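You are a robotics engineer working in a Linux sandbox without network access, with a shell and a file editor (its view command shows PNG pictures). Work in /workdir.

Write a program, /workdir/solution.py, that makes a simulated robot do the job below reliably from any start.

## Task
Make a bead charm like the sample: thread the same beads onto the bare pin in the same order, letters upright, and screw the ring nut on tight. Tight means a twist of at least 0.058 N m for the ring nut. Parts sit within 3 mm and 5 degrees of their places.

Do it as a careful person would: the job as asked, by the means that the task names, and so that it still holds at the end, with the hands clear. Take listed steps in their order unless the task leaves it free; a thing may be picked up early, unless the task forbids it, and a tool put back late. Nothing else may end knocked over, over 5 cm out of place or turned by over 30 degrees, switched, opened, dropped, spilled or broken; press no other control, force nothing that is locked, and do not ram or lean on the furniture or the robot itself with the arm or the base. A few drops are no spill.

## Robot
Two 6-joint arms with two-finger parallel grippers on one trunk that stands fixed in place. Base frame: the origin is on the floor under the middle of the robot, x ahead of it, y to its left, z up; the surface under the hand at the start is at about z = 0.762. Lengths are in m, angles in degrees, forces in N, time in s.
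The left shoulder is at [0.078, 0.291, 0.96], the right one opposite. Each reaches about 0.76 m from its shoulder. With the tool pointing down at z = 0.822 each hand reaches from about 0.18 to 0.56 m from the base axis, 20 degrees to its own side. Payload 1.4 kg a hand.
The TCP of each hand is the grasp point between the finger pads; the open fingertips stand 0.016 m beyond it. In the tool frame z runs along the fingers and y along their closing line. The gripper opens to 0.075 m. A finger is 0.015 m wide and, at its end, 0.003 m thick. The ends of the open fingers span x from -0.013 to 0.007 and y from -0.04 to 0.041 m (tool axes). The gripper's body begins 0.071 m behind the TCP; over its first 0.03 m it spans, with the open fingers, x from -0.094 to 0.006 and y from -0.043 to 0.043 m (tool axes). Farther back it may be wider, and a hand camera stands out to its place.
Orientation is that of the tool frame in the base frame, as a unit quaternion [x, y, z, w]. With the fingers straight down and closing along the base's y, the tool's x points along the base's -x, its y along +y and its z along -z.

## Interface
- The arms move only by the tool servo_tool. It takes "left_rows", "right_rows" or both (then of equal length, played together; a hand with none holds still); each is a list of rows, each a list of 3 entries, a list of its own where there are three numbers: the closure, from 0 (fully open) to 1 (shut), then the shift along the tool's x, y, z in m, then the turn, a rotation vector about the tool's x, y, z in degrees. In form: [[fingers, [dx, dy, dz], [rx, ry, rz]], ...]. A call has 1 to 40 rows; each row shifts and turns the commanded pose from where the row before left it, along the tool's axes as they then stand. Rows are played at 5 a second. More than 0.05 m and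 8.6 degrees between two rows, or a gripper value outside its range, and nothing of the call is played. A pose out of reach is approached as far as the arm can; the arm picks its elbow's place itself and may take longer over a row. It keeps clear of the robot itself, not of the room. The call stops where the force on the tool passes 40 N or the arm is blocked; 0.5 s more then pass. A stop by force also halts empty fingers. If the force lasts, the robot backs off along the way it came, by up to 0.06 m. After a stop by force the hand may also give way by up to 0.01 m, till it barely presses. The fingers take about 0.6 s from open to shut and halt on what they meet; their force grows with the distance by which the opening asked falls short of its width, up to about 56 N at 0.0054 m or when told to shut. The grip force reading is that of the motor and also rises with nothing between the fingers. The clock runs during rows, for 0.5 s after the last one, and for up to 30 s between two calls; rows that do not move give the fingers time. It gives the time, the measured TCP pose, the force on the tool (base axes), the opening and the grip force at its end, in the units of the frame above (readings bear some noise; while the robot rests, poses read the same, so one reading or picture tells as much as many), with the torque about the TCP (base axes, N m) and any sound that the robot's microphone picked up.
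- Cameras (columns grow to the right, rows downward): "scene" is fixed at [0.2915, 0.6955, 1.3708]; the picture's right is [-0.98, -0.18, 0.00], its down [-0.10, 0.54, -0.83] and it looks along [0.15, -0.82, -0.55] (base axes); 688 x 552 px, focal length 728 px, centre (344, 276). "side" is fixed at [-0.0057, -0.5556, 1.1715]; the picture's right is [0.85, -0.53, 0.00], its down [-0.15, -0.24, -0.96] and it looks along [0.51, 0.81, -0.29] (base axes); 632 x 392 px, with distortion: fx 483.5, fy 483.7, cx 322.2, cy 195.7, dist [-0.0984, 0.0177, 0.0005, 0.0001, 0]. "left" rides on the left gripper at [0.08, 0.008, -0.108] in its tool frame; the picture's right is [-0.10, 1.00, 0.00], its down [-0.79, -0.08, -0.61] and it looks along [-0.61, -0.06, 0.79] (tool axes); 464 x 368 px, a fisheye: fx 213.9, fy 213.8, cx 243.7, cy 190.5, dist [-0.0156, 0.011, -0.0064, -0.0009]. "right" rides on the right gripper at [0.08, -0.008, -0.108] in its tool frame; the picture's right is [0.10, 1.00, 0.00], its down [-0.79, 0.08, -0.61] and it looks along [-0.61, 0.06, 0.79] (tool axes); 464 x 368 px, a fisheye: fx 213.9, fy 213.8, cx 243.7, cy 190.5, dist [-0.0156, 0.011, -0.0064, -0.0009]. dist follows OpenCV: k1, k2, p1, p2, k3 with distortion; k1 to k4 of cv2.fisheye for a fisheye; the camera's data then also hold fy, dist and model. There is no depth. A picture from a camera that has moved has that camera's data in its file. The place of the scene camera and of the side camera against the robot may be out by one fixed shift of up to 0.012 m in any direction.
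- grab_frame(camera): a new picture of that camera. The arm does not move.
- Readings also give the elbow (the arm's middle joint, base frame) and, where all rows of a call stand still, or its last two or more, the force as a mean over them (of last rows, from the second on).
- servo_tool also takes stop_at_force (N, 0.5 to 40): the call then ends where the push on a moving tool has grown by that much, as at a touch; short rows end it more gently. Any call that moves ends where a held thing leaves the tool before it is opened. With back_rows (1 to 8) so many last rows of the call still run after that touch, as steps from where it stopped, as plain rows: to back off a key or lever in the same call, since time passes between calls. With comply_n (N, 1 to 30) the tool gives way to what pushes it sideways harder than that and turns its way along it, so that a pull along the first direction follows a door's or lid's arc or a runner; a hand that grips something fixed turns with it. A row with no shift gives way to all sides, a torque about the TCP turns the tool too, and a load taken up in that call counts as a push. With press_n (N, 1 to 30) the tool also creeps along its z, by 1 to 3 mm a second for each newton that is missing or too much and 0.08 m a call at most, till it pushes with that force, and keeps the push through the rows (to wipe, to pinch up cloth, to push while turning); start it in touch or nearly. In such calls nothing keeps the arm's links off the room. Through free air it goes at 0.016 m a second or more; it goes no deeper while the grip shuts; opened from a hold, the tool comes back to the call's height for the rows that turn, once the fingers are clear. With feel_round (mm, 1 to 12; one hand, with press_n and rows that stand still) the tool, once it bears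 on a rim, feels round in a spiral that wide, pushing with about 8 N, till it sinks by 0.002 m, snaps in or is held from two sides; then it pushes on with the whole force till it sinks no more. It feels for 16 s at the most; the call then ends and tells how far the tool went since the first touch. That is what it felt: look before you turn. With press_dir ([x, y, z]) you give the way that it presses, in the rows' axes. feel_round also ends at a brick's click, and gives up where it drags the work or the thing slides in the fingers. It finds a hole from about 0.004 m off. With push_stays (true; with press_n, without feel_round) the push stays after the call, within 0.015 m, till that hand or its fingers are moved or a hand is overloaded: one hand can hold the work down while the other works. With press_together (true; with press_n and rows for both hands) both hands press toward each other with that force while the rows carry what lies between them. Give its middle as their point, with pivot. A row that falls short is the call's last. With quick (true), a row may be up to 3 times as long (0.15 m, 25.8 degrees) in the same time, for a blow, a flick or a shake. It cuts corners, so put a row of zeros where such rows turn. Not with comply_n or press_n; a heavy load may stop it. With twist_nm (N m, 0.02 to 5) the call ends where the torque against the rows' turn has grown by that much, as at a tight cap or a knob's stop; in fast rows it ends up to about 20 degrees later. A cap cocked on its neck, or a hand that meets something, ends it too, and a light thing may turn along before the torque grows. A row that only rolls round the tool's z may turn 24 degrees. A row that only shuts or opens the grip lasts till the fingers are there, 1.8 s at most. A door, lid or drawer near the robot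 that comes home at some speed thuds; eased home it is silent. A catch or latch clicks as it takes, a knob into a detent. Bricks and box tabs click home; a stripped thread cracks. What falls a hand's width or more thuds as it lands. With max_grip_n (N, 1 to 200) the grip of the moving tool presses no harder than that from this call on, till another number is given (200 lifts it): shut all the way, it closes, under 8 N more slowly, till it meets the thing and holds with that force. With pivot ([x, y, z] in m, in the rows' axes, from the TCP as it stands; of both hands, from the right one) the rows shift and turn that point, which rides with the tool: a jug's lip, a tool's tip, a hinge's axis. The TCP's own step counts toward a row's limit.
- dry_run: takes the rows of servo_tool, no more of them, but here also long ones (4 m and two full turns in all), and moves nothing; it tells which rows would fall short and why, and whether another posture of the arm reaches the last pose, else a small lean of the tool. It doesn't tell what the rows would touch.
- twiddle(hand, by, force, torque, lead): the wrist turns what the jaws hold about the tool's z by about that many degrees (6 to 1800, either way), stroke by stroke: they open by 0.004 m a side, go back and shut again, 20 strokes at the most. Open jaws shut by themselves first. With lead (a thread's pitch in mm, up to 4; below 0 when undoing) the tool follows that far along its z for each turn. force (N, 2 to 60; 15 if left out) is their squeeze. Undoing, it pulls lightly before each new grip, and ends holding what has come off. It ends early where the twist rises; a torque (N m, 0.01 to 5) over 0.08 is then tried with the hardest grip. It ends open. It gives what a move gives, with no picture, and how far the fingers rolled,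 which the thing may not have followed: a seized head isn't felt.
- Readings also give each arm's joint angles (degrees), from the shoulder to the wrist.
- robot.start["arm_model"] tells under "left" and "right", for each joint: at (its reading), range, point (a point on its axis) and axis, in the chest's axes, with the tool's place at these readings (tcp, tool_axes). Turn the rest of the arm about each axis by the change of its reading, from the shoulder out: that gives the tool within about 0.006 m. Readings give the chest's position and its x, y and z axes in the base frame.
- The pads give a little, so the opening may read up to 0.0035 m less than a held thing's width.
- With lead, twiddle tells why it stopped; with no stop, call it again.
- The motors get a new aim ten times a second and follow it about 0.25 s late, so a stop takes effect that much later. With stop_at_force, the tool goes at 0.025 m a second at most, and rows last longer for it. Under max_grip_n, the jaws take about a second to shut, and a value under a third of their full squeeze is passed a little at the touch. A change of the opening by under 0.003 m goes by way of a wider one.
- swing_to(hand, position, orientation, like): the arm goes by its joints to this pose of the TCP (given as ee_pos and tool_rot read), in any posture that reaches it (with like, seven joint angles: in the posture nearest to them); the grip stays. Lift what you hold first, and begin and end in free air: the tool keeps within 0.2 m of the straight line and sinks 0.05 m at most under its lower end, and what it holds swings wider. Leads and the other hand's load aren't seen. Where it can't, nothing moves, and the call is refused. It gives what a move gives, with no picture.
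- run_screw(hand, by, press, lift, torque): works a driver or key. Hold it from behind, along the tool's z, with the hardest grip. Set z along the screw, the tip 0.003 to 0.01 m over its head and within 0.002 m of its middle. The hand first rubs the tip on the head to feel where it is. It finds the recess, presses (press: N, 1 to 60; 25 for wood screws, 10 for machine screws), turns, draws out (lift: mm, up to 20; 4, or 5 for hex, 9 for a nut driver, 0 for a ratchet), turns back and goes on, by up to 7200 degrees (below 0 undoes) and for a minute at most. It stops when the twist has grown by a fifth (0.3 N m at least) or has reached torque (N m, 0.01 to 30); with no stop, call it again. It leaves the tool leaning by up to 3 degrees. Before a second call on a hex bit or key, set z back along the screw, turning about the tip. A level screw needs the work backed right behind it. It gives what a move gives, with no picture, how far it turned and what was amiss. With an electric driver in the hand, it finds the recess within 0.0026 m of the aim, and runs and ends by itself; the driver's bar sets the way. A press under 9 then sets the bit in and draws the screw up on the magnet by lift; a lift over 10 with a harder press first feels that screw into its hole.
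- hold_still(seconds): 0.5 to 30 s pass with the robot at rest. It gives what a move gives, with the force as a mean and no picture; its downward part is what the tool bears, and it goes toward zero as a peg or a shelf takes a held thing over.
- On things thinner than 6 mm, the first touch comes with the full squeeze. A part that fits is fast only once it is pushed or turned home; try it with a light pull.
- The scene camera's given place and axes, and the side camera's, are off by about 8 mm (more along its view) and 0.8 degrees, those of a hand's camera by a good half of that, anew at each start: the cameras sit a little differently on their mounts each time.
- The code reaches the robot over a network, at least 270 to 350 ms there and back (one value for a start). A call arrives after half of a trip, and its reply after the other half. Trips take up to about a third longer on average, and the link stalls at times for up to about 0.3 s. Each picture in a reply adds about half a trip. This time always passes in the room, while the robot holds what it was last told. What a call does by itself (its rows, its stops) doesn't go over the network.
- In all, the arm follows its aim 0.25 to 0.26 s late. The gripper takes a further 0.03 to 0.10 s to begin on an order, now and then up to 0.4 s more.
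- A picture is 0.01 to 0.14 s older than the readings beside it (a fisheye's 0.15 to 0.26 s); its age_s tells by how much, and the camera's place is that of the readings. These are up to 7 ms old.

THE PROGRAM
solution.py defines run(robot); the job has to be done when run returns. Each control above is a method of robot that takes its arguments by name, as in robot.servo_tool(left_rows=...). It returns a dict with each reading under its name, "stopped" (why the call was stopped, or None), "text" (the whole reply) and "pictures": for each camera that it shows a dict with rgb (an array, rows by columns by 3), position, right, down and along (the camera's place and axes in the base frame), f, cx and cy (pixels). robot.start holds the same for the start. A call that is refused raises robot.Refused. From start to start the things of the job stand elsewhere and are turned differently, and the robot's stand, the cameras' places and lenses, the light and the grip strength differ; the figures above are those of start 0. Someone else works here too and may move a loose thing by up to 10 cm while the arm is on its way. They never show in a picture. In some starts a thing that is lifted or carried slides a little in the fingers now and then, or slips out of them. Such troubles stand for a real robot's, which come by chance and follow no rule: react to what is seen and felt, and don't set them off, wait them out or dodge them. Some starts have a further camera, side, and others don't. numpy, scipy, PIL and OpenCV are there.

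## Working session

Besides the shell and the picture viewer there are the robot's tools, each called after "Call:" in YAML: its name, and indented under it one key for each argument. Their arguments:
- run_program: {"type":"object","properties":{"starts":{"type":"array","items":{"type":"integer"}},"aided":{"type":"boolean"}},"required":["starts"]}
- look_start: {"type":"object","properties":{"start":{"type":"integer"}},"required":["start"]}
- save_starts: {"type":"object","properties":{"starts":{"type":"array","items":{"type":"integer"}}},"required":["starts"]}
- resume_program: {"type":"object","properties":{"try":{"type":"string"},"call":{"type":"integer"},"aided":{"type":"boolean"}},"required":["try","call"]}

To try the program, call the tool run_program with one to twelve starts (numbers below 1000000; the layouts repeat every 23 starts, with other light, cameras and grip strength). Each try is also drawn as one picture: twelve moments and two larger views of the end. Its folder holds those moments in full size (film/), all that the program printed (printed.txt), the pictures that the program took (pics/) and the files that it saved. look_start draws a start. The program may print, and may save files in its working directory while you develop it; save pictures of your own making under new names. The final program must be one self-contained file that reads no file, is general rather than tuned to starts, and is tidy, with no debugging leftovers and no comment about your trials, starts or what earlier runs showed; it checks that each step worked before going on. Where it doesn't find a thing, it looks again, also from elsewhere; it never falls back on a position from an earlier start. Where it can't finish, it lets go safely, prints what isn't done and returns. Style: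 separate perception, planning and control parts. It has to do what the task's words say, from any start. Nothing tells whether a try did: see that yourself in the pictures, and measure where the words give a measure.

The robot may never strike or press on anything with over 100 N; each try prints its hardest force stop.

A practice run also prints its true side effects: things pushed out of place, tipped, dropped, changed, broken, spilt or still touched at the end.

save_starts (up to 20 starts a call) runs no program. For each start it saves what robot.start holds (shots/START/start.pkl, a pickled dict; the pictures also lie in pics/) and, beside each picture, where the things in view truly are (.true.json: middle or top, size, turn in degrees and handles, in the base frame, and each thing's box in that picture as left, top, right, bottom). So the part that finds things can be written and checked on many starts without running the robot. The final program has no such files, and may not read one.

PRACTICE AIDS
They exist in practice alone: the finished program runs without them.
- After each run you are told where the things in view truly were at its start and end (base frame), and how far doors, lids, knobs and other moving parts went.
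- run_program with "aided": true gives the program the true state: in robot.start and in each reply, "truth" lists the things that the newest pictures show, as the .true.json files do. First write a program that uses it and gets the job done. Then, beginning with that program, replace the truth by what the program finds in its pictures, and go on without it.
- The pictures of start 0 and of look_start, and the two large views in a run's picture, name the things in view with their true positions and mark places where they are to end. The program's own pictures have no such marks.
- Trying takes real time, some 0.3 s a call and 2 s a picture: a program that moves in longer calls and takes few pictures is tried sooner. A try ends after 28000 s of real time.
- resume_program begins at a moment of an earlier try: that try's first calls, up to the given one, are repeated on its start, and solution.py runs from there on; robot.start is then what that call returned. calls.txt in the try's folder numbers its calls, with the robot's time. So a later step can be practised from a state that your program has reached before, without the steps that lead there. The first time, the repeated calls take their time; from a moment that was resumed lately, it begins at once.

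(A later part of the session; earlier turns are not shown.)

Call:
run_program:
  starts: [1,5,8,9,11,13,19,21,22,0,2,7]
  aided: true

```text
start 1: the program ran to its end; ended at 1220 s after 950 calls; force stops 0; side effects: none; picture: runs/025_start1/film.png
truly, at the start (base frame, m): black disc bead middle [0.512, 0.04, 0.768], turned 96.0 degrees; teal barrel bead middle [0.583, 0.231, 0.773], turned -29.0 degrees; green letter bead middle [0.454, -0.039, 0.771], turned -69.0 degrees; yellow letter bead middle [0.33, 0.013, 0.771], turned 52.0 degrees; orange letter bead middle [0.297, 0.075, 0.771], turned 165.0 degrees; pink letter bead middle [0.506, -0.01, 0.771], turned 25.0 degrees; white disc bead middle [0.395, 0.025, 0.768], turned -116.0 degrees; purple round bead middle [0.701, 0.201, 0.771], turned 47.0 degrees; ring nut middle [0.407, 0.081, 0.779], turned 147.0 degrees; yellow disc bead middle [0.353, 0.175, 0.774], turned -90.0 degrees; red round bead middle [0.408, 0.23, 0.777], turned -91.0 degrees; charm pin middle [0.46, 0.055, 0.855], turned -90.0 degrees; bead board middle [0.435, 0.23, 0.765], turned -90.0 degrees; white letter bead middle [0.463, 0.285, 0.777], turned -82.0 degrees; blue barrel bead middle [0.518, 0.23, 0.779], turned -99.0 degrees; folder middle [0.395, 0.529, 0.81], turned -88.0 degrees
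truly, at the end (base frame, m): black disc bead middle [0.46, 0.055, 0.796], turned 133.0 degrees; teal barrel bead middle [0.46, 0.055, 0.813], turned -32.0 degrees; green letter bead middle [0.46, 0.055, 0.833], turned -44.0 degrees; yellow letter bead middle [0.46, 0.055, 0.851], turned 53.0 degrees; orange letter bead middle [0.461, 0.055, 0.869], turned 133.0 degrees; pink letter bead middle [0.46, 0.054, 0.887], turned 75.0 degrees; white disc bead middle [0.395, 0.025, 0.768], turned -116.0 degrees; purple round bead middle [0.701, 0.201, 0.771], turned 47.0 degrees; ring nut middle [0.407, 0.081, 0.779], turned 147.0 degrees; charm pin middle [0.46, 0.055, 0.855], turned -90.0 degrees; yellow disc bead middle [0.353, 0.175, 0.774], turned -90.0 degrees; red round bead middle [0.408, 0.23, 0.777], turned -91.0 degrees; bead board middle [0.435, 0.23, 0.765], turned -90.0 degrees; blue barrel bead middle [0.518, 0.23, 0.779], turned -99.0 degrees; white letter bead middle [0.463, 0.285, 0.777], turned -82.0 degrees; folder middle [0.395, 0.529, 0.81], turned -88.0 degrees
e 2460, in g
    try: r = f(*a, **k)
             ~^^^^^^^^^
  File "solution.py", line 2196, in add
    was_at_pin, hand = None, self.pick(kind)
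                             ~~~~~~~~~^^^^^^
  File "solution.py", line 2460, in g
    try: r = f(*a, **k)
             ~^^^^^^^^^
  File "solution.py", line 2139, in pick
    hand.set_fingers(0, rows=6, max_grip_n=self.CARRY_GRIP)
    ~~~~~~~~~~~~~~~~^^^^^^^^^^^^^^^^^^^^^^^^^^^^^^^^^^^^^^^
  File "solution.py", line 1944, in set_fingers
    self._play([self.joints + self.lead] * rows, **options)
    ~~~~~~~~~~^^^^^^^^^^^^^^^^^^^^^^^^^^^^^^^^^^^^^^^^^^^^^
  File "solution.py", line 1876, in _play
    reply = self.robot.servo_tool(**{f"{self.side}_rows": rows}, **options)
  File "solution.py", line 2430, in call
    if len(s.log) > CAP: raise RuntimeError('call cap')
                         ^^^^^^^^^^^^^^^^^^^^^^^^^^^^^^
RuntimeError: call cap

start 5: the program ran to its end; ended at 1229 s after 914 calls; force stops 0; side effects: none; picture: runs/025_start5/film.png
truly, at the start (base frame, m): black disc bead middle [0.499, -0.079, 0.768], turned -164.0 degrees; teal barrel bead middle [0.339, 0.006, 0.773], turned 32.0 degrees; green letter bead middle [0.509, 0.053, 0.771], turned 1.0 degrees; yellow letter bead middle [0.532, 0.008, 0.771], turned -97.0 degrees; orange letter bead middle [0.458, 0.058, 0.774], turned 110.0 degrees; pink letter bead middle [0.571, 0.279, 0.771], turned 39.0 degrees; white disc bead middle [0.328, -0.119, 0.768], turned 86.0 degrees; purple round bead middle [0.382, -0.114, 0.771], turned -7.0 degrees; ring nut middle [0.357, -0.052, 0.779], turned -18.0 degrees; folder middle [0.395, 0.479, 0.81], turned -88.0 degrees; folder middle [0.395, 0.483, 0.8], turned -93.0 degrees; folder middle [0.395, 0.501, 0.79], turned -85.0 degrees; folder middle [0.395, 0.491, 0.778], turned -92.0 degrees; folder middle [0.395,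 0.495, 0.766], turned -87.0 degrees; charm pin middle [0.46, 0.005, 0.855], turned -90.0 degrees; paste tub lid middle [0.41, 0.752, 0.908], turned -90.0 degrees
truly, at the end (base frame, m): black disc bead middle [0.46, 0.005, 0.796], turned -158.0 degrees; teal barrel bead middle [0.46, 0.005, 0.813], turned 58.0 degrees; green letter bead middle [0.46, 0.004, 0.833], turned 46.0 degrees; yellow letter bead middle [0.46, 0.005, 0.851], turned -49.0 degrees; orange letter bead middle [0.46, 0.005, 0.869], turned -48.0 degrees; pink letter bead middle [0.46, 0.005, 0.887], turned -48.0 degrees; white disc bead middle [0.46, 0.005, 0.902], turned 70.0 degrees; purple round bead middle [0.46, 0.005, 0.917], turned 32.0 degrees; ring nut middle [0.357, -0.052, 0.779], turned -18.0 degrees; folder middle [0.395, 0.479, 0.81], turned -88.0 degrees; folder middle [0.395, 0.483, 0.8], turned -93.0 degrees; folder middle [0.395, 0.501, 0.79], turned -85.0 degrees; folder middle [0.395, 0.491, 0.778], turned -92.0 degrees; folder middle [0.395, 0.495, 0.766], turned -87.0 degrees; paste tub lid middle [0.41, 0.752, 0.908], turned -90.0 degrees; paste tub middle [0.41, 0.752, 0.836], turned -90.0 degrees
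Stopped: the purple round bead wasn't found. Not done: put on the purple round bead; put on the ring nut; tighten the nut.

start 8: the program ran to its end; ended at 1065 s after 950 calls; force stops 0; side effects: charm bead is still touched; picture: runs/025_start8/film.png
truly, at the start (base frame, m): black disc bead middle [0.416, 0.115, 0.772], turned 154.0 degrees; teal barrel bead middle [0.388, 0.025, 0.773], turned 44.0 degrees; green letter bead middle [0.636, 0.206, 0.771], turned -5.0 degrees; yellow letter bead middle [0.466, 0.189, 0.777], turned 134.0 degrees; orange letter bead middle [0.412, -0.157, 0.771], turned -34.0 degrees; pink letter bead middle [0.45, 0.065, 0.771], turned 68.0 degrees; white disc bead middle [0.528, -0.106, 0.768], turned -49.0 degrees; purple round bead middle [0.343, 0.081, 0.771], turned -105.0 degrees; ring nut middle [0.45, 0.009, 0.779], turned -164.0 degrees; folder middle [0.445, 0.479, 0.81], turned -88.0 degrees; folder middle [0.445, 0.483, 0.8], turned -93.0 degrees; folder middle [0.445, 0.501, 0.79], turned -85.0 degrees; folder middle [0.445, 0.491, 0.778], turned -92.0 degrees; folder middle [0.445, 0.495, 0.766], turned -87.0 degrees; charm pin middle [0.51, 0.005, 0.855], turned -90.0 degrees; yellow disc bead middle [0.365, 0.147, 0.774], turned -87.0 degrees
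truly, at the end (base frame, m): black disc bead middle [0.51, 0.005, 0.796], turned -173.0 degrees; teal barrel bead middle [0.51, 0.005, 0.813], turned 43.0 degrees; green letter bead middle [0.505, 0.003, 0.991], turned -29.0 degrees; yellow letter bead middle [0.466, 0.189, 0.777], turned 134.0 degrees; orange letter bead middle [0.412, -0.157, 0.771], turned -34.0 degrees; pink letter bead middle [0.45, 0.065, 0.771], turned 68.0 degrees; white disc bead middle [0.528, -0.106, 0.768], turned -49.0 degrees; purple round bead middle [0.343, 0.081, 0.771], turned -105.0 degrees; ring nut middle [0.45, 0.009, 0.779], turned -164.0 degrees; charm pin middle [0.51, 0.005, 0.855], turned -90.0 degrees; yellow disc bead middle [0.365, 0.147, 0.774], turned -87.0 degrees; blue barrel bead middle [0.527, 0.211, 0.779], turned -96.0 degrees; red round bead middle [0.417, 0.205, 0.777], turned -88.0 degrees; bead board middle [0.444, 0.206, 0.765], turned -87.0 degrees; sample charm middle [0.674, -0.183, 0.866], turned -66.0 degrees; white letter bead middle [0.469, 0.263, 0.777], turned -79.0 degrees
 try: r = f(*a, **k)
             ~^^^^^^^^^
  File "solution.py", line 2244, in hover
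    self.heed(hand.move(hover_pose(load, scene.tip.place + 16 * MM * UP, azimuth), speed=0.6))
              ~~~~~~~~~^^^^^^^^^^^^^^^^^^^^^^^^^^^^^^^^^^^^^^^^^^^^^^^^^^^^^^^^^^^^^^^^^^^^^^
  File "solution.py", line 1905, in move
    return self.follow(self.model.joints(line, self.play), **options)
           ~~~~~~~~~~~^^^^^^^^^^^^^^^^^^^^^^^^^^^^^^^^^^^^^^^^^^^^^^^
  File "solution.py", line 1895, in follow
    return self._play((aims + leads)[1:], **options)
           ~~~~~~~~~~^^^^^^^^^^^^^^^^^^^^^^^^^^^^^^^
  File "solution.py", line 1876, in _play
    reply = self.robot.servo_tool(**{f"{self.side}_rows": rows}, **options)
  File "solution.py", line 2430, in call
    if len(s.log) > CAP: raise RuntimeError('call cap')
                         ^^^^^^^^^^^^^^^^^^^^^^^^^^^^^^
RuntimeError: call cap

start 9: the program ran to its end; ended at 1029 s after 950 calls; force stops 0; side effects: charm bead is still touched; picture: runs/025_start9/film.png
truly, at the start (base frame, m): black disc bead middle [0.45, 0.338, 0.768], turned 104.0 degrees; teal barrel bead middle [0.466, -0.061, 0.773], turned -123.0 degrees; green letter bead middle [0.367, -0.045, 0.771], turned -121.0 degrees; yellow letter bead middle [0.552, 0.113, 0.771], turned -72.0 degrees; orange letter bead middle [0.347, 0.319, 0.771], turned -13.0 degrees; pink letter bead middle [0.595, 0.04, 0.771], turned 119.0 degrees; white disc bead middle [0.588, 0.312, 0.771], turned 50.0 degrees; purple round bead middle [0.67, 0.218, 0.771], turned 37.0 degrees; ring nut middle [0.376, 0.065, 0.779], turned 126.0 degrees; sample charm middle [0.571, -0.118, 0.866], turned -103.0 degrees; yellow disc bead middle [0.422, 0.144, 0.774], turned -83.0 degrees; red round bead middle [0.471, 0.205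, 0.777], turned -84.0 degrees; white letter bead middle [0.519, 0.266, 0.777], turned -75.0 degrees; bead board middle [0.498, 0.208, 0.765], turned -83.0 degrees; folder middle [0.445, 0.529, 0.81], turned -88.0 degrees; folder middle [0.445, 0.533, 0.8], turned -93.0 degrees
truly, at the end (base frame, m): black disc bead middle [0.507, 0.057, 0.942], turned 5.0 degrees; teal barrel bead middle [0.466, -0.061, 0.773], turned -123.0 degrees; green letter bead middle [0.367, -0.045, 0.771], turned -121.0 degrees; yellow letter bead middle [0.552, 0.113, 0.771], turned -72.0 degrees; orange letter bead middle [0.347, 0.319, 0.771], turned -13.0 degrees; pink letter bead middle [0.595, 0.04, 0.771], turned 119.0 degrees; white disc bead middle [0.588, 0.312, 0.771], turned 50.0 degrees; purple round bead middle [0.67, 0.218, 0.771], turned 37.0 degrees; ring nut middle [0.376, 0.065, 0.779], turned 126.0 degrees; charm pin middle [0.511, 0.055, 0.855], turned -90.0 degrees; yellow disc bead middle [0.422, 0.144, 0.774], turned -83.0 degrees; red round bead middle [0.471, 0.205, 0.777], turned -84.0 degrees; bead board middle [0.498, 0.208, 0.765], turned -83.0 degrees; sample charm middle [0.571, -0.118, 0.866], turned -103.0 degrees; blue barrel bead middle [0.58, 0.218, 0.779], turned -92.0 degrees; white letter bead middle [0.519, 0.266, 0.777], turned -75.0 degrees
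.py", line 2460, in g
    try: r = f(*a, **k)
             ~^^^^^^^^^
  File "solution.py", line 2268, in line_up
    hand.nudge(hand.load.foot, watch.aim + offset, 0.4 * MM, 1.5 * MM)
    ~~~~~~~~~~^^^^^^^^^^^^^^^^^^^^^^^^^^^^^^^^^^^^^^^^^^^^^^^^^^^^^^^^
  File "solution.py", line 1925, in nudge
    self.step_joints(change.round(6))
    ~~~~~~~~~~~~~~~~^^^^^^^^^^^^^^^^^
  File "solution.py", line 1911, in step_joints
    return self._play(self.joints + lead + np.linspace(0, change, rows + 1)[1:], **options)
           ~~~~~~~~~~^^^^^^^^^^^^^^^^^^^^^^^^^^^^^^^^^^^^^^^^^^^^^^^^^^^^^^^^^^^^^^^^^^^^^^
  File "solution.py", line 1876, in _play
    reply = self.robot.servo_tool(**{f"{self.side}_rows": rows}, **options)
  File "solution.py", line 2430, in call
    if len(s.log) > CAP: raise RuntimeError('call cap')
                         ^^^^^^^^^^^^^^^^^^^^^^^^^^^^^^
RuntimeError: call cap

start 11: the program ran to its end; ended at 771 s after 465 calls; force stops 0; side effects: none; picture: runs/025_start11/film.png
truly, at the start (base frame, m): black disc bead middle [0.405, 0.173, 0.774], turned 149.0 degrees; teal barrel bead middle [0.343, 0.232, 0.773], turned -159.0 degrees; green letter bead middle [0.346, 0.159, 0.771], turned -73.0 degrees; yellow letter bead middle [0.458, 0.222, 0.775], turned 130.0 degrees; orange letter bead middle [0.618, 0.062, 0.771], turned 70.0 degrees; pink letter bead middle [0.601, 0.237, 0.771], turned -69.0 degrees; white disc bead middle [0.42, -0.163, 0.768], turned 116.0 degrees; purple round bead middle [0.406, -0.088, 0.771], turned 26.0 degrees; ring nut middle [0.414, -0.219, 0.779], turned -128.0 degrees; folder middle [0.445, 0.429, 0.81], turned -88.0 degrees; folder middle [0.445, 0.433, 0.8], turned -93.0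 degrees; folder middle [0.445, 0.451, 0.79], turned -85.0 degrees; folder middle [0.445, 0.441, 0.778], turned -92.0 degrees; folder middle [0.445, 0.445, 0.766], turned -87.0 degrees; paste tub lid middle [0.46, 0.702, 0.908], turned -90.0 degrees; paste tub middle [0.46, 0.702, 0.836], turned -90.0 degrees
truly, at the end (base frame, m): black disc bead middle [0.51, -0.045, 0.796], turned 119.0 degrees; teal barrel bead middle [0.51, -0.045, 0.813], turned 94.0 degrees; green letter bead middle [0.509, -0.045, 0.833], turned -149.0 degrees; yellow letter bead middle [0.509, -0.045, 0.851], turned 44.0 degrees; orange letter bead middle [0.513, 0.097, 0.777], turned 74.0 degrees; pink letter bead middle [0.601, 0.237, 0.771], turned -69.0 degrees; white disc bead middle [0.42, -0.163, 0.768], turned 116.0 degrees; purple round bead middle [0.406, -0.088, 0.771], turned 26.0 degrees; ring nut middle [0.414, -0.219, 0.779], turned -128.0 degrees; folder middle [0.445, 0.429, 0.81], turned -88.0 degrees; folder middle [0.445, 0.433, 0.8], turned -93.0 degrees; folder middle [0.445, 0.451, 0.79], turned -85.0 degrees; folder middle [0.445, 0.441, 0.778], turned -92.0 degrees; folder middle [0.445, 0.445, 0.766], turned -87.0 degrees; paste tub lid middle [0.46, 0.702, 0.908], turned -90.0 degrees; paste tub middle [0.46, 0.702, 0.836], turned -90.0 degrees
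Stopped: the orange letter bead couldn't be put on the pin. Not done: put on the orange letter bead; put on the pink letter bead; put on the white disc bead; put on the purple round bead; put on the ring nut; tighten the nut.

start 13: the program ran to its end; ended at 1133 s after 950 calls; force stops 0; side effects: charm bead is still touched; picture: runs/025_start13/film.png
truly, at the start (base frame, m): black disc bead middle [0.47, -0.152, 0.768], turned 2.0 degrees; teal barrel bead middle [0.311, 0.251, 0.773], turned 19.0 degrees; green letter bead middle [0.386, -0.094, 0.771], turned 139.0 degrees; yellow letter bead middle [0.532, 0.177, 0.777], turned -2.0 degrees; orange letter bead middle [0.542, 0.044, 0.774], turned 72.0 degrees; pink letter bead middle [0.546, -0.197, 0.771], turned 163.0 degrees; white disc bead middle [0.571, 0.134, 0.768], turned -77.0 degrees; purple round bead middle [0.526, -0.015, 0.771], turned 98.0 degrees; ring nut middle [0.39, -0.026, 0.779], turned 147.0 degrees; yellow disc bead middle [0.34, 0.074, 0.774], turned -94.0 degrees; red round bead middle [0.399, 0.125, 0.777], turned -95.0 degrees; charm pin middle [0.46, -0.045, 0.855], turned -90.0 degrees; bead board middle [0.426, 0.123, 0.765], turned -94.0 degrees; white letter bead middle [0.458, 0.176, 0.777], turned -86.0 degrees; blue barrel bead middle [0.509, 0.117, 0.779], turned -103.0 degrees; folder middle [0.395, 0.429, 0.81], turned -88.0 degrees
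truly, at the end (base frame, m): black disc bead middle [0.462, -0.043, 0.799], turned 9.0 degrees; teal barrel bead middle [0.463, -0.042, 0.816], turned -117.0 degrees; green letter bead middle [0.466, -0.039, 0.835], turned 107.0 degrees; yellow letter bead middle [0.469, -0.038, 0.853], turned -37.0 degrees; orange letter bead middle [0.47, -0.036, 0.871], turned 49.0 degrees; pink letter bead middle [0.472, -0.034, 0.888], turned -123.0 degrees; white disc bead middle [0.474, -0.033, 0.903], turned -102.0 degrees; purple round bead middle [0.476, -0.031, 0.938], turned 117.0 degrees; ring nut middle [0.39, -0.026, 0.779], turned 147.0 degrees; charm pin middle [0.468, -0.038, 0.857], turned -90.0 degrees; blue barrel bead middle [0.509, 0.117, 0.779], turned -103.0 degrees; red round bead middle [0.399, 0.125, 0.777], turned -95.0 degrees; yellow disc bead middle [0.34, 0.074, 0.774], turned -94.0 degrees; bead board middle [0.426, 0.123, 0.765], turned -94.0 degrees; white letter bead middle [0.458, 0.176, 0.777], turned -86.0 degrees; sample charm middle [0.668, -0.134, 0.866], turned -104.0 degrees
.py", line 2460, in g
    try: r = f(*a, **k)
             ~^^^^^^^^^
  File "solution.py", line 2268, in line_up
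    hand.nudge(hand.load.foot, watch.aim + offset, 0.4 * MM, 1.5 * MM)
    ~~~~~~~~~~^^^^^^^^^^^^^^^^^^^^^^^^^^^^^^^^^^^^^^^^^^^^^^^^^^^^^^^^
  File "solution.py", line 1925, in nudge
    self.step_joints(change.round(6))
    ~~~~~~~~~~~~~~~~^^^^^^^^^^^^^^^^^
  File "solution.py", line 1911, in step_joints
    return self._play(self.joints + lead + np.linspace(0, change, rows + 1)[1:], **options)
           ~~~~~~~~~~^^^^^^^^^^^^^^^^^^^^^^^^^^^^^^^^^^^^^^^^^^^^^^^^^^^^^^^^^^^^^^^^^^^^^^
  File "solution.py", line 1876, in _play
    reply = self.robot.servo_tool(**{f"{self.side}_rows": rows}, **options)
  File "solution.py", line 2430, in call
    if len(s.log) > CAP: raise RuntimeError('call cap')
                         ^^^^^^^^^^^^^^^^^^^^^^^^^^^^^^
RuntimeError: call cap

start 19: the program ran to its end; ended at 1259 s after 950 calls; force stops 0; side effects: none; picture: runs/025_start19/film.png
truly, at the start (base frame, m): black disc bead middle [0.458, -0.2, 0.768], turned 86.0 degrees; teal barrel bead middle [0.413, -0.12, 0.773], turned 61.0 degrees; green letter bead middle [0.371, -0.251, 0.771], turned -1.0 degrees; yellow letter bead middle [0.322, 0.186, 0.771], turned -78.0 degrees; orange letter bead middle [0.387, 0.127, 0.777], turned 172.0 degrees; pink letter bead middle [0.476, -0.058, 0.773], turned 85.0 degrees; white disc bead middle [0.66, 0.159, 0.768], turned 108.0 degrees; purple round bead middle [0.392, 0.012, 0.777], turned 162.0 degrees; ring nut middle [0.533, -0.151, 0.779], turned 160.0 degrees; yellow disc bead middle [0.332, 0.014, 0.774], turned -91.0 degrees; red round bead middle [0.388, 0.069, 0.777], turned -92.0 degrees; charm pin middle [0.46, -0.095, 0.855], turned -90.0 degrees; bead board middle [0.415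, 0.068, 0.765], turned -91.0 degrees; white letter bead middle [0.444, 0.123, 0.777], turned -83.0 degrees; blue barrel bead middle [0.498, 0.067, 0.779], turned -100.0 degrees; sample charm middle [0.629, -0.176, 0.866], turned -115.0 degrees
truly, at the end (base frame, m): black disc bead middle [0.46, -0.095, 0.796], turned 101.0 degrees; teal barrel bead middle [0.46, -0.095, 0.813], turned 65.0 degrees; green letter bead middle [0.46, -0.095, 0.833], turned 45.0 degrees; yellow letter bead middle [0.459, -0.095, 0.851], turned -149.0 degrees; orange letter bead middle [0.459, -0.095, 0.869], turned 134.0 degrees; pink letter bead middle [0.46, -0.096, 0.887], turned 123.0 degrees; white disc bead middle [0.699, 0.151, 0.768], turned 114.0 degrees; purple round bead middle [0.392, 0.011, 0.777], turned 162.0 degrees; ring nut middle [0.533, -0.151, 0.779], turned 160.0 degrees; charm pin middle [0.46, -0.095, 0.855], turned -90.0 degrees; folder middle [0.395, 0.379, 0.81], turned -88.0 degrees; sample charm middle [0.629, -0.176, 0.866], turned -115.0 degrees; folder middle [0.395, 0.383, 0.8], turned -93.0 degrees; folder middle [0.395, 0.401, 0.79], turned -85.0 degrees; folder middle [0.395, 0.391, 0.778], turned -92.0 degrees; folder middle [0.395, 0.395, 0.766], turned -87.0 degrees
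 "solution.py", line 2460, in g
    try: r = f(*a, **k)
             ~^^^^^^^^^
  File "solution.py", line 2002, in travel
    self.heed(hand.travel(route))
              ~~~~~~~~~~~^^^^^^^
  File "solution.py", line 1900, in travel
    return self.follow(np.vstack([np.linspace(a, b, 20)[1:] for a, b in zip(corners, corners[1:])]), **options)
           ~~~~~~~~~~~^^^^^^^^^^^^^^^^^^^^^^^^^^^^^^^^^^^^^^^^^^^^^^^^^^^^^^^^^^^^^^^^^^^^^^^^^^^^^^^^^^^^^^^^^
  File "solution.py", line 1895, in follow
    return self._play((aims + leads)[1:], **options)
           ~~~~~~~~~~^^^^^^^^^^^^^^^^^^^^^^^^^^^^^^^
  File "solution.py", line 1876, in _play
    reply = self.robot.servo_tool(**{f"{self.side}_rows": rows}, **options)
  File "solution.py", line 2430, in call
    if len(s.log) > CAP: raise RuntimeError('call cap')
                         ^^^^^^^^^^^^^^^^^^^^^^^^^^^^^^
RuntimeError: call cap

start 21: the program ran to its end; ended at 1266 s after 950 calls; force stops 1, the hardest at 40 N; side effects: none; picture: runs/025_start21/film.png
truly, at the start (base frame, m): black disc bead middle [0.35, -0.11, 0.768], turned -25.0 degrees; teal barrel bead middle [0.42, 0.006, 0.773], turned 10.0 degrees; green letter bead middle [0.683, 0.28, 0.771], turned -109.0 degrees; yellow letter bead middle [0.351, 0.18, 0.771], turned -44.0 degrees; orange letter bead middle [0.498, -0.131, 0.771], turned -37.0 degrees; pink letter bead middle [0.404, -0.061, 0.771], turned -104.0 degrees; white disc bead middle [0.43, -0.151, 0.768], turned 43.0 degrees; purple round bead middle [0.415, 0.179, 0.777], turned -105.0 degrees; ring nut middle [0.667, 0.176, 0.779], turned -25.0 degrees; folder middle [0.445, 0.479, 0.81], turned -88.0 degrees; folder middle [0.445, 0.483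, 0.8], turned -93.0 degrees; folder middle [0.445, 0.501, 0.79], turned -85.0 degrees; folder middle [0.445, 0.491, 0.778], turned -92.0 degrees; folder middle [0.445, 0.495, 0.766], turned -87.0 degrees; paste tub lid middle [0.46, 0.752, 0.908], turned -90.0 degrees; paste tub middle [0.46, 0.752, 0.836], turned -90.0 degrees
truly, at the end (base frame, m): black disc bead middle [0.51, 0.005, 0.796], turned -79.0 degrees; teal barrel bead middle [0.51, 0.005, 0.813], turned -7.0 degrees; green letter bead middle [0.51, 0.005, 0.833], turned -18.0 degrees; yellow letter bead middle [0.51, 0.005, 0.851], turned -147.0 degrees; orange letter bead middle [0.51, 0.004, 0.869], turned -9.0 degrees; pink letter bead middle [0.511, 0.005, 0.887], turned -118.0 degrees; white disc bead middle [0.51, 0.005, 0.902], turned 53.0 degrees; purple round bead middle [0.415, 0.179, 0.777], turned -105.0 degrees; ring nut middle [0.667, 0.176, 0.779], turned -25.0 degrees; yellow disc bead middle [0.416, 0.119, 0.774], turned -97.0 degrees; red round bead middle [0.477, 0.167, 0.777], turned -98.0 degrees; bead board middle [0.504, 0.164, 0.765], turned -97.0 degrees; white letter bead middle [0.539, 0.215, 0.777], turned -89.0 degrees; blue barrel bead middle [0.586, 0.153, 0.779], turned -106.0 degrees; charm pin middle [0.51, 0.005, 0.855], turned -90.0 degrees; folder middle [0.445, 0.479, 0.81], turned -88.0 degrees
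^
  File "solution.py", line 2460, in g
    try: r = f(*a, **k)
             ~^^^^^^^^^
  File "solution.py", line 2126, in pick
    self.heed(hand.move(grasp.pose.shifted(NEAR_HEIGHT * UP), speed=0.5))
              ~~~~~~~~~^^^^^^^^^^^^^^^^^^^^^^^^^^^^^^^^^^^^^^^^^^^^^^^^^
  File "solution.py", line 1905, in move
    return self.follow(self.model.joints(line, self.play), **options)
           ~~~~~~~~~~~^^^^^^^^^^^^^^^^^^^^^^^^^^^^^^^^^^^^^^^^^^^^^^^
  File "solution.py", line 1895, in follow
    return self._play((aims + leads)[1:], **options)
           ~~~~~~~~~~^^^^^^^^^^^^^^^^^^^^^^^^^^^^^^^
  File "solution.py", line 1876, in _play
    reply = self.robot.servo_tool(**{f"{self.side}_rows": rows}, **options)
  File "solution.py", line 2430, in call
    if len(s.log) > CAP: raise RuntimeError('call cap')
                         ^^^^^^^^^^^^^^^^^^^^^^^^^^^^^^
RuntimeError: call cap

start 22: the program ran to its end; ended at 1089 s after 950 calls; force stops 0; side effects: none; picture: runs/025_start22/film.png
truly, at the start (base frame, m): black disc bead middle [0.298, 0.126, 0.768], turned -56.0 degrees; teal barrel bead middle [0.505, 0.171, 0.779], turned 59.0 degrees; green letter bead middle [0.474, 0.077, 0.771], turned 92.0 degrees; yellow letter bead middle [0.59, 0.289, 0.777], turned 130.0 degrees; orange letter bead middle [0.366, -0.017, 0.771], turned -178.0 degrees; pink letter bead middle [0.363, 0.333, 0.771], turned 79.0 degrees; white disc bead middle [0.254, -0.014, 0.768], turned -54.0 degrees; purple round bead middle [0.368, 0.111, 0.771], turned 58.0 degrees; ring nut middle [0.524, -0.135, 0.779], turned 16.0 degrees; charm pin middle [0.41, 0.055, 0.855], turned -90.0 degrees; yellow disc bead middle [0.381, 0.216, 0.774],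 turned -103.0 degrees; red round bead middle [0.448, 0.257, 0.777], turned -104.0 degrees; bead board middle [0.474, 0.251, 0.765], turned -103.0 degrees; white letter bead middle [0.514, 0.298, 0.777], turned -95.0 degrees; blue barrel bead middle [0.555, 0.232, 0.779], turned -112.0 degrees; sample charm middle [0.603, 0.011, 0.866], turned -69.0 degrees
truly, at the end (base frame, m): black disc bead middle [0.41, 0.055, 0.796], turned -63.0 degrees; teal barrel bead middle [0.41, 0.055, 0.813], turned 45.0 degrees; green letter bead middle [0.409, 0.055, 0.833], turned 144.0 degrees; yellow letter bead middle [0.409, 0.055, 0.851], turned 60.0 degrees; orange letter bead middle [0.41, 0.056, 0.869], turned 131.0 degrees; pink letter bead middle [0.409, 0.055, 0.887], turned -128.0 degrees; white disc bead middle [0.494, 0.108, 0.768], turned -30.0 degrees; purple round bead middle [0.368, 0.111, 0.771], turned 58.0 degrees; ring nut middle [0.524, -0.135, 0.779], turned 16.0 degrees; charm pin middle [0.41, 0.055, 0.855], turned -90.0 degrees; blue barrel bead middle [0.555, 0.232, 0.779], turned -112.0 degrees; bead board middle [0.474, 0.251, 0.765], turned -103.0 degrees; sample charm middle [0.603, 0.011, 0.866], turned -69.0 degrees; yellow disc bead middle [0.382, 0.216, 0.774], turned -103.0 degrees; red round bead middle [0.448, 0.257, 0.777], turned -104.0 degrees; white letter bead middle [0.514, 0.298, 0.777], turned -95.0 degrees
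60, in g
    try: r = f(*a, **k)
             ~^^^^^^^^^
  File "solution.py", line 2127, in pick
    hand.nudge(np.zeros(3), grasp.pose.p + NEAR_HEIGHT * UP, 1.5 * MM, 3 * MM)
    ~~~~~~~~~~^^^^^^^^^^^^^^^^^^^^^^^^^^^^^^^^^^^^^^^^^^^^^^^^^^^^^^^^^^^^^^^^
  File "solution.py", line 1925, in nudge
    self.step_joints(change.round(6))
    ~~~~~~~~~~~~~~~~^^^^^^^^^^^^^^^^^
  File "solution.py", line 1911, in step_joints
    return self._play(self.joints + lead + np.linspace(0, change, rows + 1)[1:], **options)
           ~~~~~~~~~~^^^^^^^^^^^^^^^^^^^^^^^^^^^^^^^^^^^^^^^^^^^^^^^^^^^^^^^^^^^^^^^^^^^^^^
  File "solution.py", line 1876, in _play
    reply = self.robot.servo_tool(**{f"{self.side}_rows": rows}, **options)
  File "solution.py", line 2430, in call
    if len(s.log) > CAP: raise RuntimeError('call cap')
                         ^^^^^^^^^^^^^^^^^^^^^^^^^^^^^^
RuntimeError: call cap

start 0: the program ran to its end; ended at 1219 s after 950 calls; force stops 0; side effects: charm bead is still touched; picture: runs/025_start0/film.png
truly, at the start (base frame, m): black disc bead middle [0.441, -0.086, 0.768], turned 158.0 degrees; teal barrel bead middle [0.426, 0.196, 0.779], turned 16.0 degrees; green letter bead middle [0.432, -0.027, 0.771], turned -45.0 degrees; yellow letter bead middle [0.352, 0.063, 0.771], turned 57.0 degrees; orange letter bead middle [0.64, 0.189, 0.771], turned -10.0 degrees; pink letter bead middle [0.53, 0.083, 0.771], turned -170.0 degrees; white disc bead middle [0.391, 0.107, 0.768], turned 108.0 degrees; purple round bead middle [0.576, 0.02, 0.771], turned 86.0 degrees; ring nut middle [0.51, 0.013, 0.779], turned 27.0 degrees; yellow disc bead middle [0.328, 0.185, 0.774], turned -91.0 degrees; red round bead middle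 [0.384, 0.24, 0.777], turned -92.0 degrees; charm pin middle [0.46, 0.055, 0.855], turned -90.0 degrees; bead board middle [0.411, 0.239, 0.765], turned -91.0 degrees; white letter bead middle [0.439, 0.294, 0.777], turned -83.0 degrees; blue barrel bead middle [0.494, 0.238, 0.779], turned -100.0 degrees; sample charm middle [0.593, -0.102, 0.866], turned -101.0 degrees
truly, at the end (base frame, m): black disc bead middle [0.46, 0.055, 0.796], turned 169.0 degrees; teal barrel bead middle [0.46, 0.055, 0.813], turned 9.0 degrees; green letter bead middle [0.46, 0.055, 0.833], turned -45.0 degrees; yellow letter bead middle [0.461, 0.055, 0.851], turned 41.0 degrees; orange letter bead middle [0.46, 0.055, 0.869], turned -29.0 degrees; pink letter bead middle [0.46, 0.054, 0.887], turned 34.0 degrees; white disc bead middle [0.46, 0.055, 0.902], turned 118.0 degrees; purple round bead middle [0.46, 0.054, 0.958], turned 95.0 degrees; ring nut middle [0.51, 0.013, 0.779], turned 27.0 degrees; charm pin middle [0.46, 0.055, 0.855], turned -90.0 degrees; yellow disc bead middle [0.328, 0.185, 0.774], turned -91.0 degrees; sample charm middle [0.593, -0.102, 0.866], turned -101.0 degrees; red round bead middle [0.384, 0.24, 0.777], turned -92.0 degrees; blue barrel bead middle [0.494, 0.238, 0.779], turned -100.0 degrees; bead board middle [0.411, 0.239, 0.765], turned -91.0 degrees; white letter bead middle [0.439, 0.294, 0.777], turned -83.0 degrees
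60, in g
    try: r = f(*a, **k)
             ~^^^^^^^^^
  File "solution.py", line 2278, in thread
    self.hover(hand, watch)
    ~~~~~~~~~~^^^^^^^^^^^^^
  File "solution.py", line 2460, in g
    try: r = f(*a, **k)
             ~^^^^^^^^^
  File "solution.py", line 2245, in hover
    shot = self.check_load(hand)
  File "solution.py", line 2460, in g
    try: r = f(*a, **k)
             ~^^^^^^^^^
  File "solution.py", line 2152, in check_load
    load, shot = hand.load, hand.shoot()
                            ~~~~~~~~~~^^
  File "solution.py", line 1947, in shoot
    view = View(self.robot.grab_frame(camera=self.side)["pictures"][self.side], self.opening)
                ~~~~~~~~~~~~~~~~~~~~~^^^^^^^^^^^^^^^^^^
  File "solution.py", line 2430, in call
    if len(s.log) > CAP: raise RuntimeError('call cap')
                         ^^^^^^^^^^^^^^^^^^^^^^^^^^^^^^
RuntimeError: call cap

start 2: the program ran to its end; ended at 1057 s after 844 calls; force stops 0; side effects: charm bead on the floor; picture: runs/025_start2/film.png
truly, at the start (base frame, m): black disc bead middle [0.334, -0.04, 0.768], turned 70.0 degrees; teal barrel bead middle [0.447, -0.199, 0.773], turned 154.0 degrees; green letter bead middle [0.505, -0.104, 0.771], turned -145.0 degrees; yellow letter bead middle [0.381, -0.043, 0.771], turned 80.0 degrees; orange letter bead middle [0.515, -0.142, 0.771], turned 102.0 degrees; pink letter bead middle [0.291, 0.162, 0.771], turned 28.0 degrees; white disc bead middle [0.652, 0.013, 0.768], turned -157.0 degrees; purple round bead middle [0.638, 0.131, 0.771], turned -120.0 degrees; ring nut middle [0.397, -0.138, 0.779], turned -104.0 degrees; folder middle [0.395, 0.379, 0.81], turned -88.0 degrees; folder middle [0.395, 0.383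, 0.8], turned -93.0 degrees; folder middle [0.395, 0.401, 0.79], turned -85.0 degrees; folder middle [0.395, 0.391, 0.778], turned -92.0 degrees; folder middle [0.395, 0.395, 0.766], turned -87.0 degrees; charm pin middle [0.46, -0.095, 0.855], turned -90.0 degrees; yellow disc bead middle [0.353, 0.025, 0.774], turned -90.0 degrees
truly, at the end (base frame, m): black disc bead middle [0.724, 0.076, 0.768], turned 109.0 degrees; teal barrel bead middle [0.942, 0.415, 0.009], turned -123.0 degrees; green letter bead middle [0.505, -0.104, 0.771], turned -145.0 degrees; yellow letter bead middle [0.381, -0.043, 0.771], turned 80.0 degrees; orange letter bead middle [0.515, -0.142, 0.771], turned 102.0 degrees; pink letter bead middle [0.291, 0.162, 0.771], turned 28.0 degrees; white disc bead middle [0.652, 0.013, 0.768], turned -157.0 degrees; purple round bead middle [0.638, 0.131, 0.771], turned -120.0 degrees; ring nut middle [0.397, -0.138, 0.779], turned -104.0 degrees; paste tub lid middle [0.41, 0.652, 0.908], turned -90.0 degrees; folder middle [0.395, 0.379, 0.81], turned -88.0 degrees; folder middle [0.395, 0.383, 0.8], turned -93.0 degrees; folder middle [0.395, 0.401, 0.79], turned -85.0 degrees; folder middle [0.395, 0.391, 0.778], turned -92.0 degrees; folder middle [0.395, 0.395, 0.766], turned -87.0 degrees; paste tub middle [0.41, 0.652, 0.836], turned -90.0 degrees
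Stopped: the teal barrel bead wasn't found. Not done: put on the teal barrel bead; put on the green letter bead; put on the yellow letter bead; put on the orange letter bead; put on the pink letter bead; put on the white disc bead; put on the purple round bead; put on the ring nut; tighten the nut.

start 7: the program ran to its end; ended at 1203 s after 950 calls; force stops 0; side effects: charm bead is still touched; picture: runs/025_start7/film.png
truly, at the start (base frame, m): black disc bead middle [0.527, -0.071, 0.768], turned -60.0 degrees; teal barrel bead middle [0.582, 0.22, 0.773], turned -176.0 degrees; green letter bead middle [0.337, 0.32, 0.777], turned -61.0 degrees; yellow letter bead middle [0.42, 0.13, 0.771], turned -147.0 degrees; orange letter bead middle [0.362, -0.028, 0.771], turned -118.0 degrees; pink letter bead middle [0.433, 0.024, 0.771], turned -77.0 degrees; white disc bead middle [0.542, 0.074, 0.768], turned 77.0 degrees; purple round bead middle [0.306, 0.143, 0.771], turned 42.0 degrees; ring nut middle [0.349, 0.025, 0.779], turned 98.0 degrees; yellow disc bead middle [0.344, 0.225, 0.774], turned -86.0 degrees; charm pin middle [0.46, 0.105, 0.855], turned -90.0 degrees; red round bead middle [0.395, 0.284, 0.777], turned -87.0 degrees; bead board middle [0.422, 0.286, 0.765], turned -86.0 degrees; white letter bead middle [0.446, 0.343, 0.777], turned -78.0 degrees; blue barrel bead middle [0.505, 0.292, 0.779], turned -95.0 degrees
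truly, at the end (base frame, m): black disc bead middle [0.46, 0.105, 0.796], turned -42.0 degrees; teal barrel bead middle [0.46, 0.105, 0.813], turned -178.0 degrees; green letter bead middle [0.459, 0.105, 0.833], turned -120.0 degrees; yellow letter bead middle [0.459, 0.105, 0.851], turned -135.0 degrees; orange letter bead middle [0.459, 0.106, 0.954], turned -132.0 degrees; pink letter bead middle [0.433, 0.024, 0.771], turned -77.0 degrees; white disc bead middle [0.542, 0.074, 0.768], turned 77.0 degrees; purple round bead middle [0.306, 0.143, 0.771], turned 42.0 degrees; ring nut middle [0.349, 0.025, 0.779], turned 98.0 degrees; charm pin middle [0.46, 0.105, 0.855], turned -90.0 degrees; yellow disc bead middle [0.346, 0.224, 0.774], turned -86.0 degrees; red round bead middle [0.397, 0.283, 0.777], turned -87.0 degrees; blue barrel bead middle [0.507, 0.291, 0.779], turned -95.0 degrees; bead board middle [0.425, 0.285, 0.765], turned -86.0 degrees; sample charm middle [0.656, -0.006, 0.866], turned -121.0 degrees; white letter bead middle [0.448, 0.342, 0.777], turned -78.0 degrees
.py", line 2460, in g
    try: r = f(*a, **k)
             ~^^^^^^^^^
  File "solution.py", line 2268, in line_up
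    hand.nudge(hand.load.foot, watch.aim + offset, 0.4 * MM, 1.5 * MM)
    ~~~~~~~~~~^^^^^^^^^^^^^^^^^^^^^^^^^^^^^^^^^^^^^^^^^^^^^^^^^^^^^^^^
  File "solution.py", line 1925, in nudge
    self.step_joints(change.round(6))
    ~~~~~~~~~~~~~~~~^^^^^^^^^^^^^^^^^
  File "solution.py", line 1911, in step_joints
    return self._play(self.joints + lead + np.linspace(0, change, rows + 1)[1:], **options)
           ~~~~~~~~~~^^^^^^^^^^^^^^^^^^^^^^^^^^^^^^^^^^^^^^^^^^^^^^^^^^^^^^^^^^^^^^^^^^^^^^
  File "solution.py", line 1876, in _play
    reply = self.robot.servo_tool(**{f"{self.side}_rows": rows}, **options)
  File "solution.py", line 2430, in call
    if len(s.log) > CAP: raise RuntimeError('call cap')
                         ^^^^^^^^^^^^^^^^^^^^^^^^^^^^^^
RuntimeError: call cap
```

```bash
cd /workdir && ls runs | grep 025 | wc -l && sed -n 1,75p runs/025_start0/notes.txt | cut -c1-150
```

```text
12
 read btEKAMwp 0.24
survey t 41.60 tip 2.4,-12.4 btEKAMwp things 13 missing []
== black disc bead t 41.60 cpu 35
 plan R az 30 lean 35 eff 35 cost 0.0 at 439.1,-96.9,769.4 err -1.9,-10.9,1.4 y0 t0 / y158 t0 B 0.95
 plan R az 30 lean 35 eff 35 cost 0.0 at 438.9,-97.1,768.0 err -2.1,-11.1,0.0 y-0 t0 / y158 t0 B 0.96
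  follow True err -2.0,-11.1,0.0 y-0 t0 B 0.97
  follow True err -1.9,-11.1,0.1 y-0 t0 B 0.97
  held -0.6,0.0,-0.8 turn 0 t0 / y158 t0 B 0.95 cost 157.0,117.0 ang 11 op 25.00
  watch d 250 aside -73 off 0.3,0.4,-0.4 clar 0.79
   gap hove -0.9,-1.2,14.6 err -0.3,-0.4,0.6 slide 0.2 swiv 0 t0 y167 t0 pin t0  n 47
  aim 0.0
   gap line -1.1,1.3,5.1 err -0.2,0.7,1.1 slide 0.1 swiv 0 t1 y167 t1 pin t0  n 56
   gap line 0.3,1.0,6.7 err -0.2,0.2,0.7 slide 0.1 swiv 0 t1 y167 t1 pin t0  n 61
   gap line 0.3,0.6,6.0 err -0.2,-0.2,1.0 slide 0.1 swiv 0 t1 y167 t1 pin t0  n 64
   gap thre -0.3,0.2,-9.8 err 0.7,-0.4,1.2 slide 0.0 swiv 0 t3 y167 t2 pin t0  n 67
   gap thre 0.3,0.5,-9.6 err -0.1,-0.2,1.4 slide 0.1 swiv 0 t3 y167 t2 pin t0  n 70
  stack -0.96 true z 796.00 y168 t0
  stack 0.54 true z 796.00 y168 t0
== teal barrel bead t 130.30 cpu 41
 plan L az -20 lean 35 eff 35 cost 0.0 at 432.1,184.3,779.5 err 6.1,-11.7,0.5 y0 t0 / y16 t0 B 0.88
 plan L az -20 lean 35 eff 35 cost 0.0 at 432.1,183.8,779.0 err 6.1,-12.2,0.0 y0 t0 / y16 t0 B 0.95
  follow True err 6.1,-12.2,0.0 y-0 t0 B 0.97
  follow True err 6.0,-12.3,0.0 y-0 t0 B 0.95
  held 0.1,-0.0,0.1 turn 0 t0 / y16 t0 B 0.98 cost 67.0,66.0 ang 1 op 17.20
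  watch d 270 aside 64 off 0.7,-1.0,-0.1 clar 0.90
   gap hove 1.1,0.8,15.8 err 0.2,0.2,0.8 slide 2.1 swiv 0 t0 y7 t3 pin t0  n 96
  aim 0.0
   gap line 1.1,0.2,3.1 err 0.9,1.0,1.1 slide 0.4 swiv 0 t1 y7 t4 pin t0  n 102
   gap line -0.0,0.3,5.8 err 1.0,0.8,1.8 slide 0.1 swiv 0 t1 y7 t3 pin t0  n 106
   gap thre 2.8,0.4,1.1 err 3.0,0.4,1.1 slide 0.4 swiv 0 t1 y7 t3 pin t1  n 109
  aim 0.2
   gap line -0.9,-0.2,3.7 err 1.0,0.8,1.7 slide 0.1 swiv 0 t1 y7 t3 pin t0  n 119
   gap line -1.0,1.4,5.0 err 2.0,0.7,3.0 slide 0.0 swiv 0 t1 y8 t3 pin t0  n 128
   gap line -0.2,0.7,4.5 err 2.3,0.9,2.5 slide 0.1 swiv 0 t1 y8 t3 pin t0  n 133
   gap line 0.0,-0.4,4.5 err 2.0,0.6,3.5 slide 0.0 swiv 0 t1 y7 t3 pin t0  n 138
   gap thre 3.9,-1.0,2.3 err 4.5,0.4,2.3 slide 0.6 swiv 0 t1 y7 t3 pin t1  n 141
  aim 0.2
   gap line -0.6,-0.7,7.1 err 2.2,0.8,4.1 slide 1.0 swiv 0 t1 y7 t3 pin t0  n 151
   gap line -0.3,-0.4,6.0 err 1.7,0.7,5.0 slide 0.2 swiv 0 t1 y7 t3 pin t0  n 154
   gap thre 5.0,-0.4,3.3 err 4.7,0.5,3.3 slide 0.8 swiv 0 t1 y7 t3 pin t2  n 157
  aim 0.2
   gap line -0.3,0.1,3.7 err 2.1,0.2,3.7 slide 0.0 swiv 0 t1 y8 t3 pin t0  n 162
   gap thre 0.6,-0.0,3.9 err 2.6,1.0,3.9 slide 0.1 swiv 0 t1 y8 t3 pin t0  n 165
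  aim 0.6
   gap line -0.4,0.2,4.2 err 2.0,0.3,4.2 slide 0.2 swiv 0 t1 y8 t3 pin t0  n 171
   gap thre 2.7,0.2,4.2 err 3.7,0.7,4.2 slide 0.2 swiv 0 t1 y8 t3 pin t1  n 174
  aim 0.8
   gap line 0.4,0.3,4.6 err 2.7,0.4,4.6 slide 0.2 swiv 0 t0 y8 t2 pin t0  n 184
   gap line 0.4,0.3,4.6 err 2.7,0.4,4.6 slide 0.1 swiv 0 t0 y8 t2 pin t0  n 186
   gap line 0.3,0.0,4.9 err 2.6,0.2,4.9 slide 0.0 swiv 0 t0 y8 t2 pin t0  n 188
   gap line 0.4,0.0,4.6 err 2.7,0.2,4.6 slide 0.1 swiv 0 t0 y8 t2 pin t0  n 190
   gap thre 5.0,-0.2,5.3 err 4.9,-0.1,5.3 slide 0.3 swiv 0 t0 y8 t2 pin t2  n 193
  aim 0.8
   gap line 1.2,-0.1,3.9 err 3.4,0.1,3.9 slide 0.7 swiv 0 t0 y8 t2 pin t0  n 197
   gap line 1.2,-0.1,4.1 err 3.3,0.1,4.1 slide 0.1 swiv 0 t0 y8 t2 pin t0  n 199
   gap line 1.1,-0.1,4.3 err 3.3,0.1,4.3 slide 0.0 swiv 0 t0 y8 t2 pin t0  n 201
   gap line 0.9,-0.1,4.3 err 3.1,0.1,4.3 slide 0.1 swiv 0 t0 y8 t2 pin t0  n 203
   gap thre 5.6,-0.3,4.9 err 4.9,0.6,4.9 slide 0.2 swiv 0 t1 y8 t2 pin t2  n 206
  aim 0.8
   gap line 6.1,-0.3,5.4 err 4.5,0.1,5.4 slide 0.5 swiv 0 t1 y8 t2 pin t2  n 209
   gap line 6.3,-0.1,5.0 err 4.7,0.4,5.0 slide 0.3 swiv 0 t1 y8 t2 pin t2  n 211
   gap line 6.1,-0.3,5.6 err 4.5,0.1,5.6 slide 0.3 swiv 0 t1 y8 t2 pin t2  n 213
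   gap line 5.9,-0.6,5.7 err 4.3,-0.1,5.7 slide 0.1 swiv 0 t1 y8 t2 pin t2  n 215
   gap thre 12.0,-0.4,5.4 err 13.0,-0.7,33.4 slide 0.2 swiv 0 t2 y8 t3 pin t1  n 218
  aim 0.8
   gap line -1.0,0.5,2.7 err 2.1,-0.2,5.7 slide 0.4 swiv 0 t2 y8 t5 pin t1  n 228
   gap line 0.2,0.2,4.9 err 3.6,0.9,4.9 slide 0.1 swiv 0 t2 y8 t5 pin t0  n 237
   gap line -0.6,0.1,4.8 err 3.3,-0.1,4.8 slide 0.0 swiv 0 t2 y8 t5 pin t0  n 243
   gap thre 5.3,-0.0,4.3 err 6.3,0.5,4.3 slide 0.1 swiv 0 t1 y8 t6 pin t2  n 246
  aim 0.8
   gap line -1.2,-0.3,5.2 err 2.1,0.4,5.2 slide 0.4 swiv 0 t1 y8 t6 pin t0  n 254
   gap thre 1.6,-0.5,4.7 err 3.9,-0.3,5.7 slide 0.2 swiv 0 t1 y8 t6 pin t1  n 257
  aim 1.1
   gap line -0.1,-0.4,4.7 err 3.9,0.8,5.7 slide 0.1 swiv 0 t1 y8 t6 pin t0  n 262
   gap line -0.2,-0.4,4.7 err 3.9,0.8,5.7 slide 0.0 swiv 0 t1 y8 t7 pin t0  n 264
```

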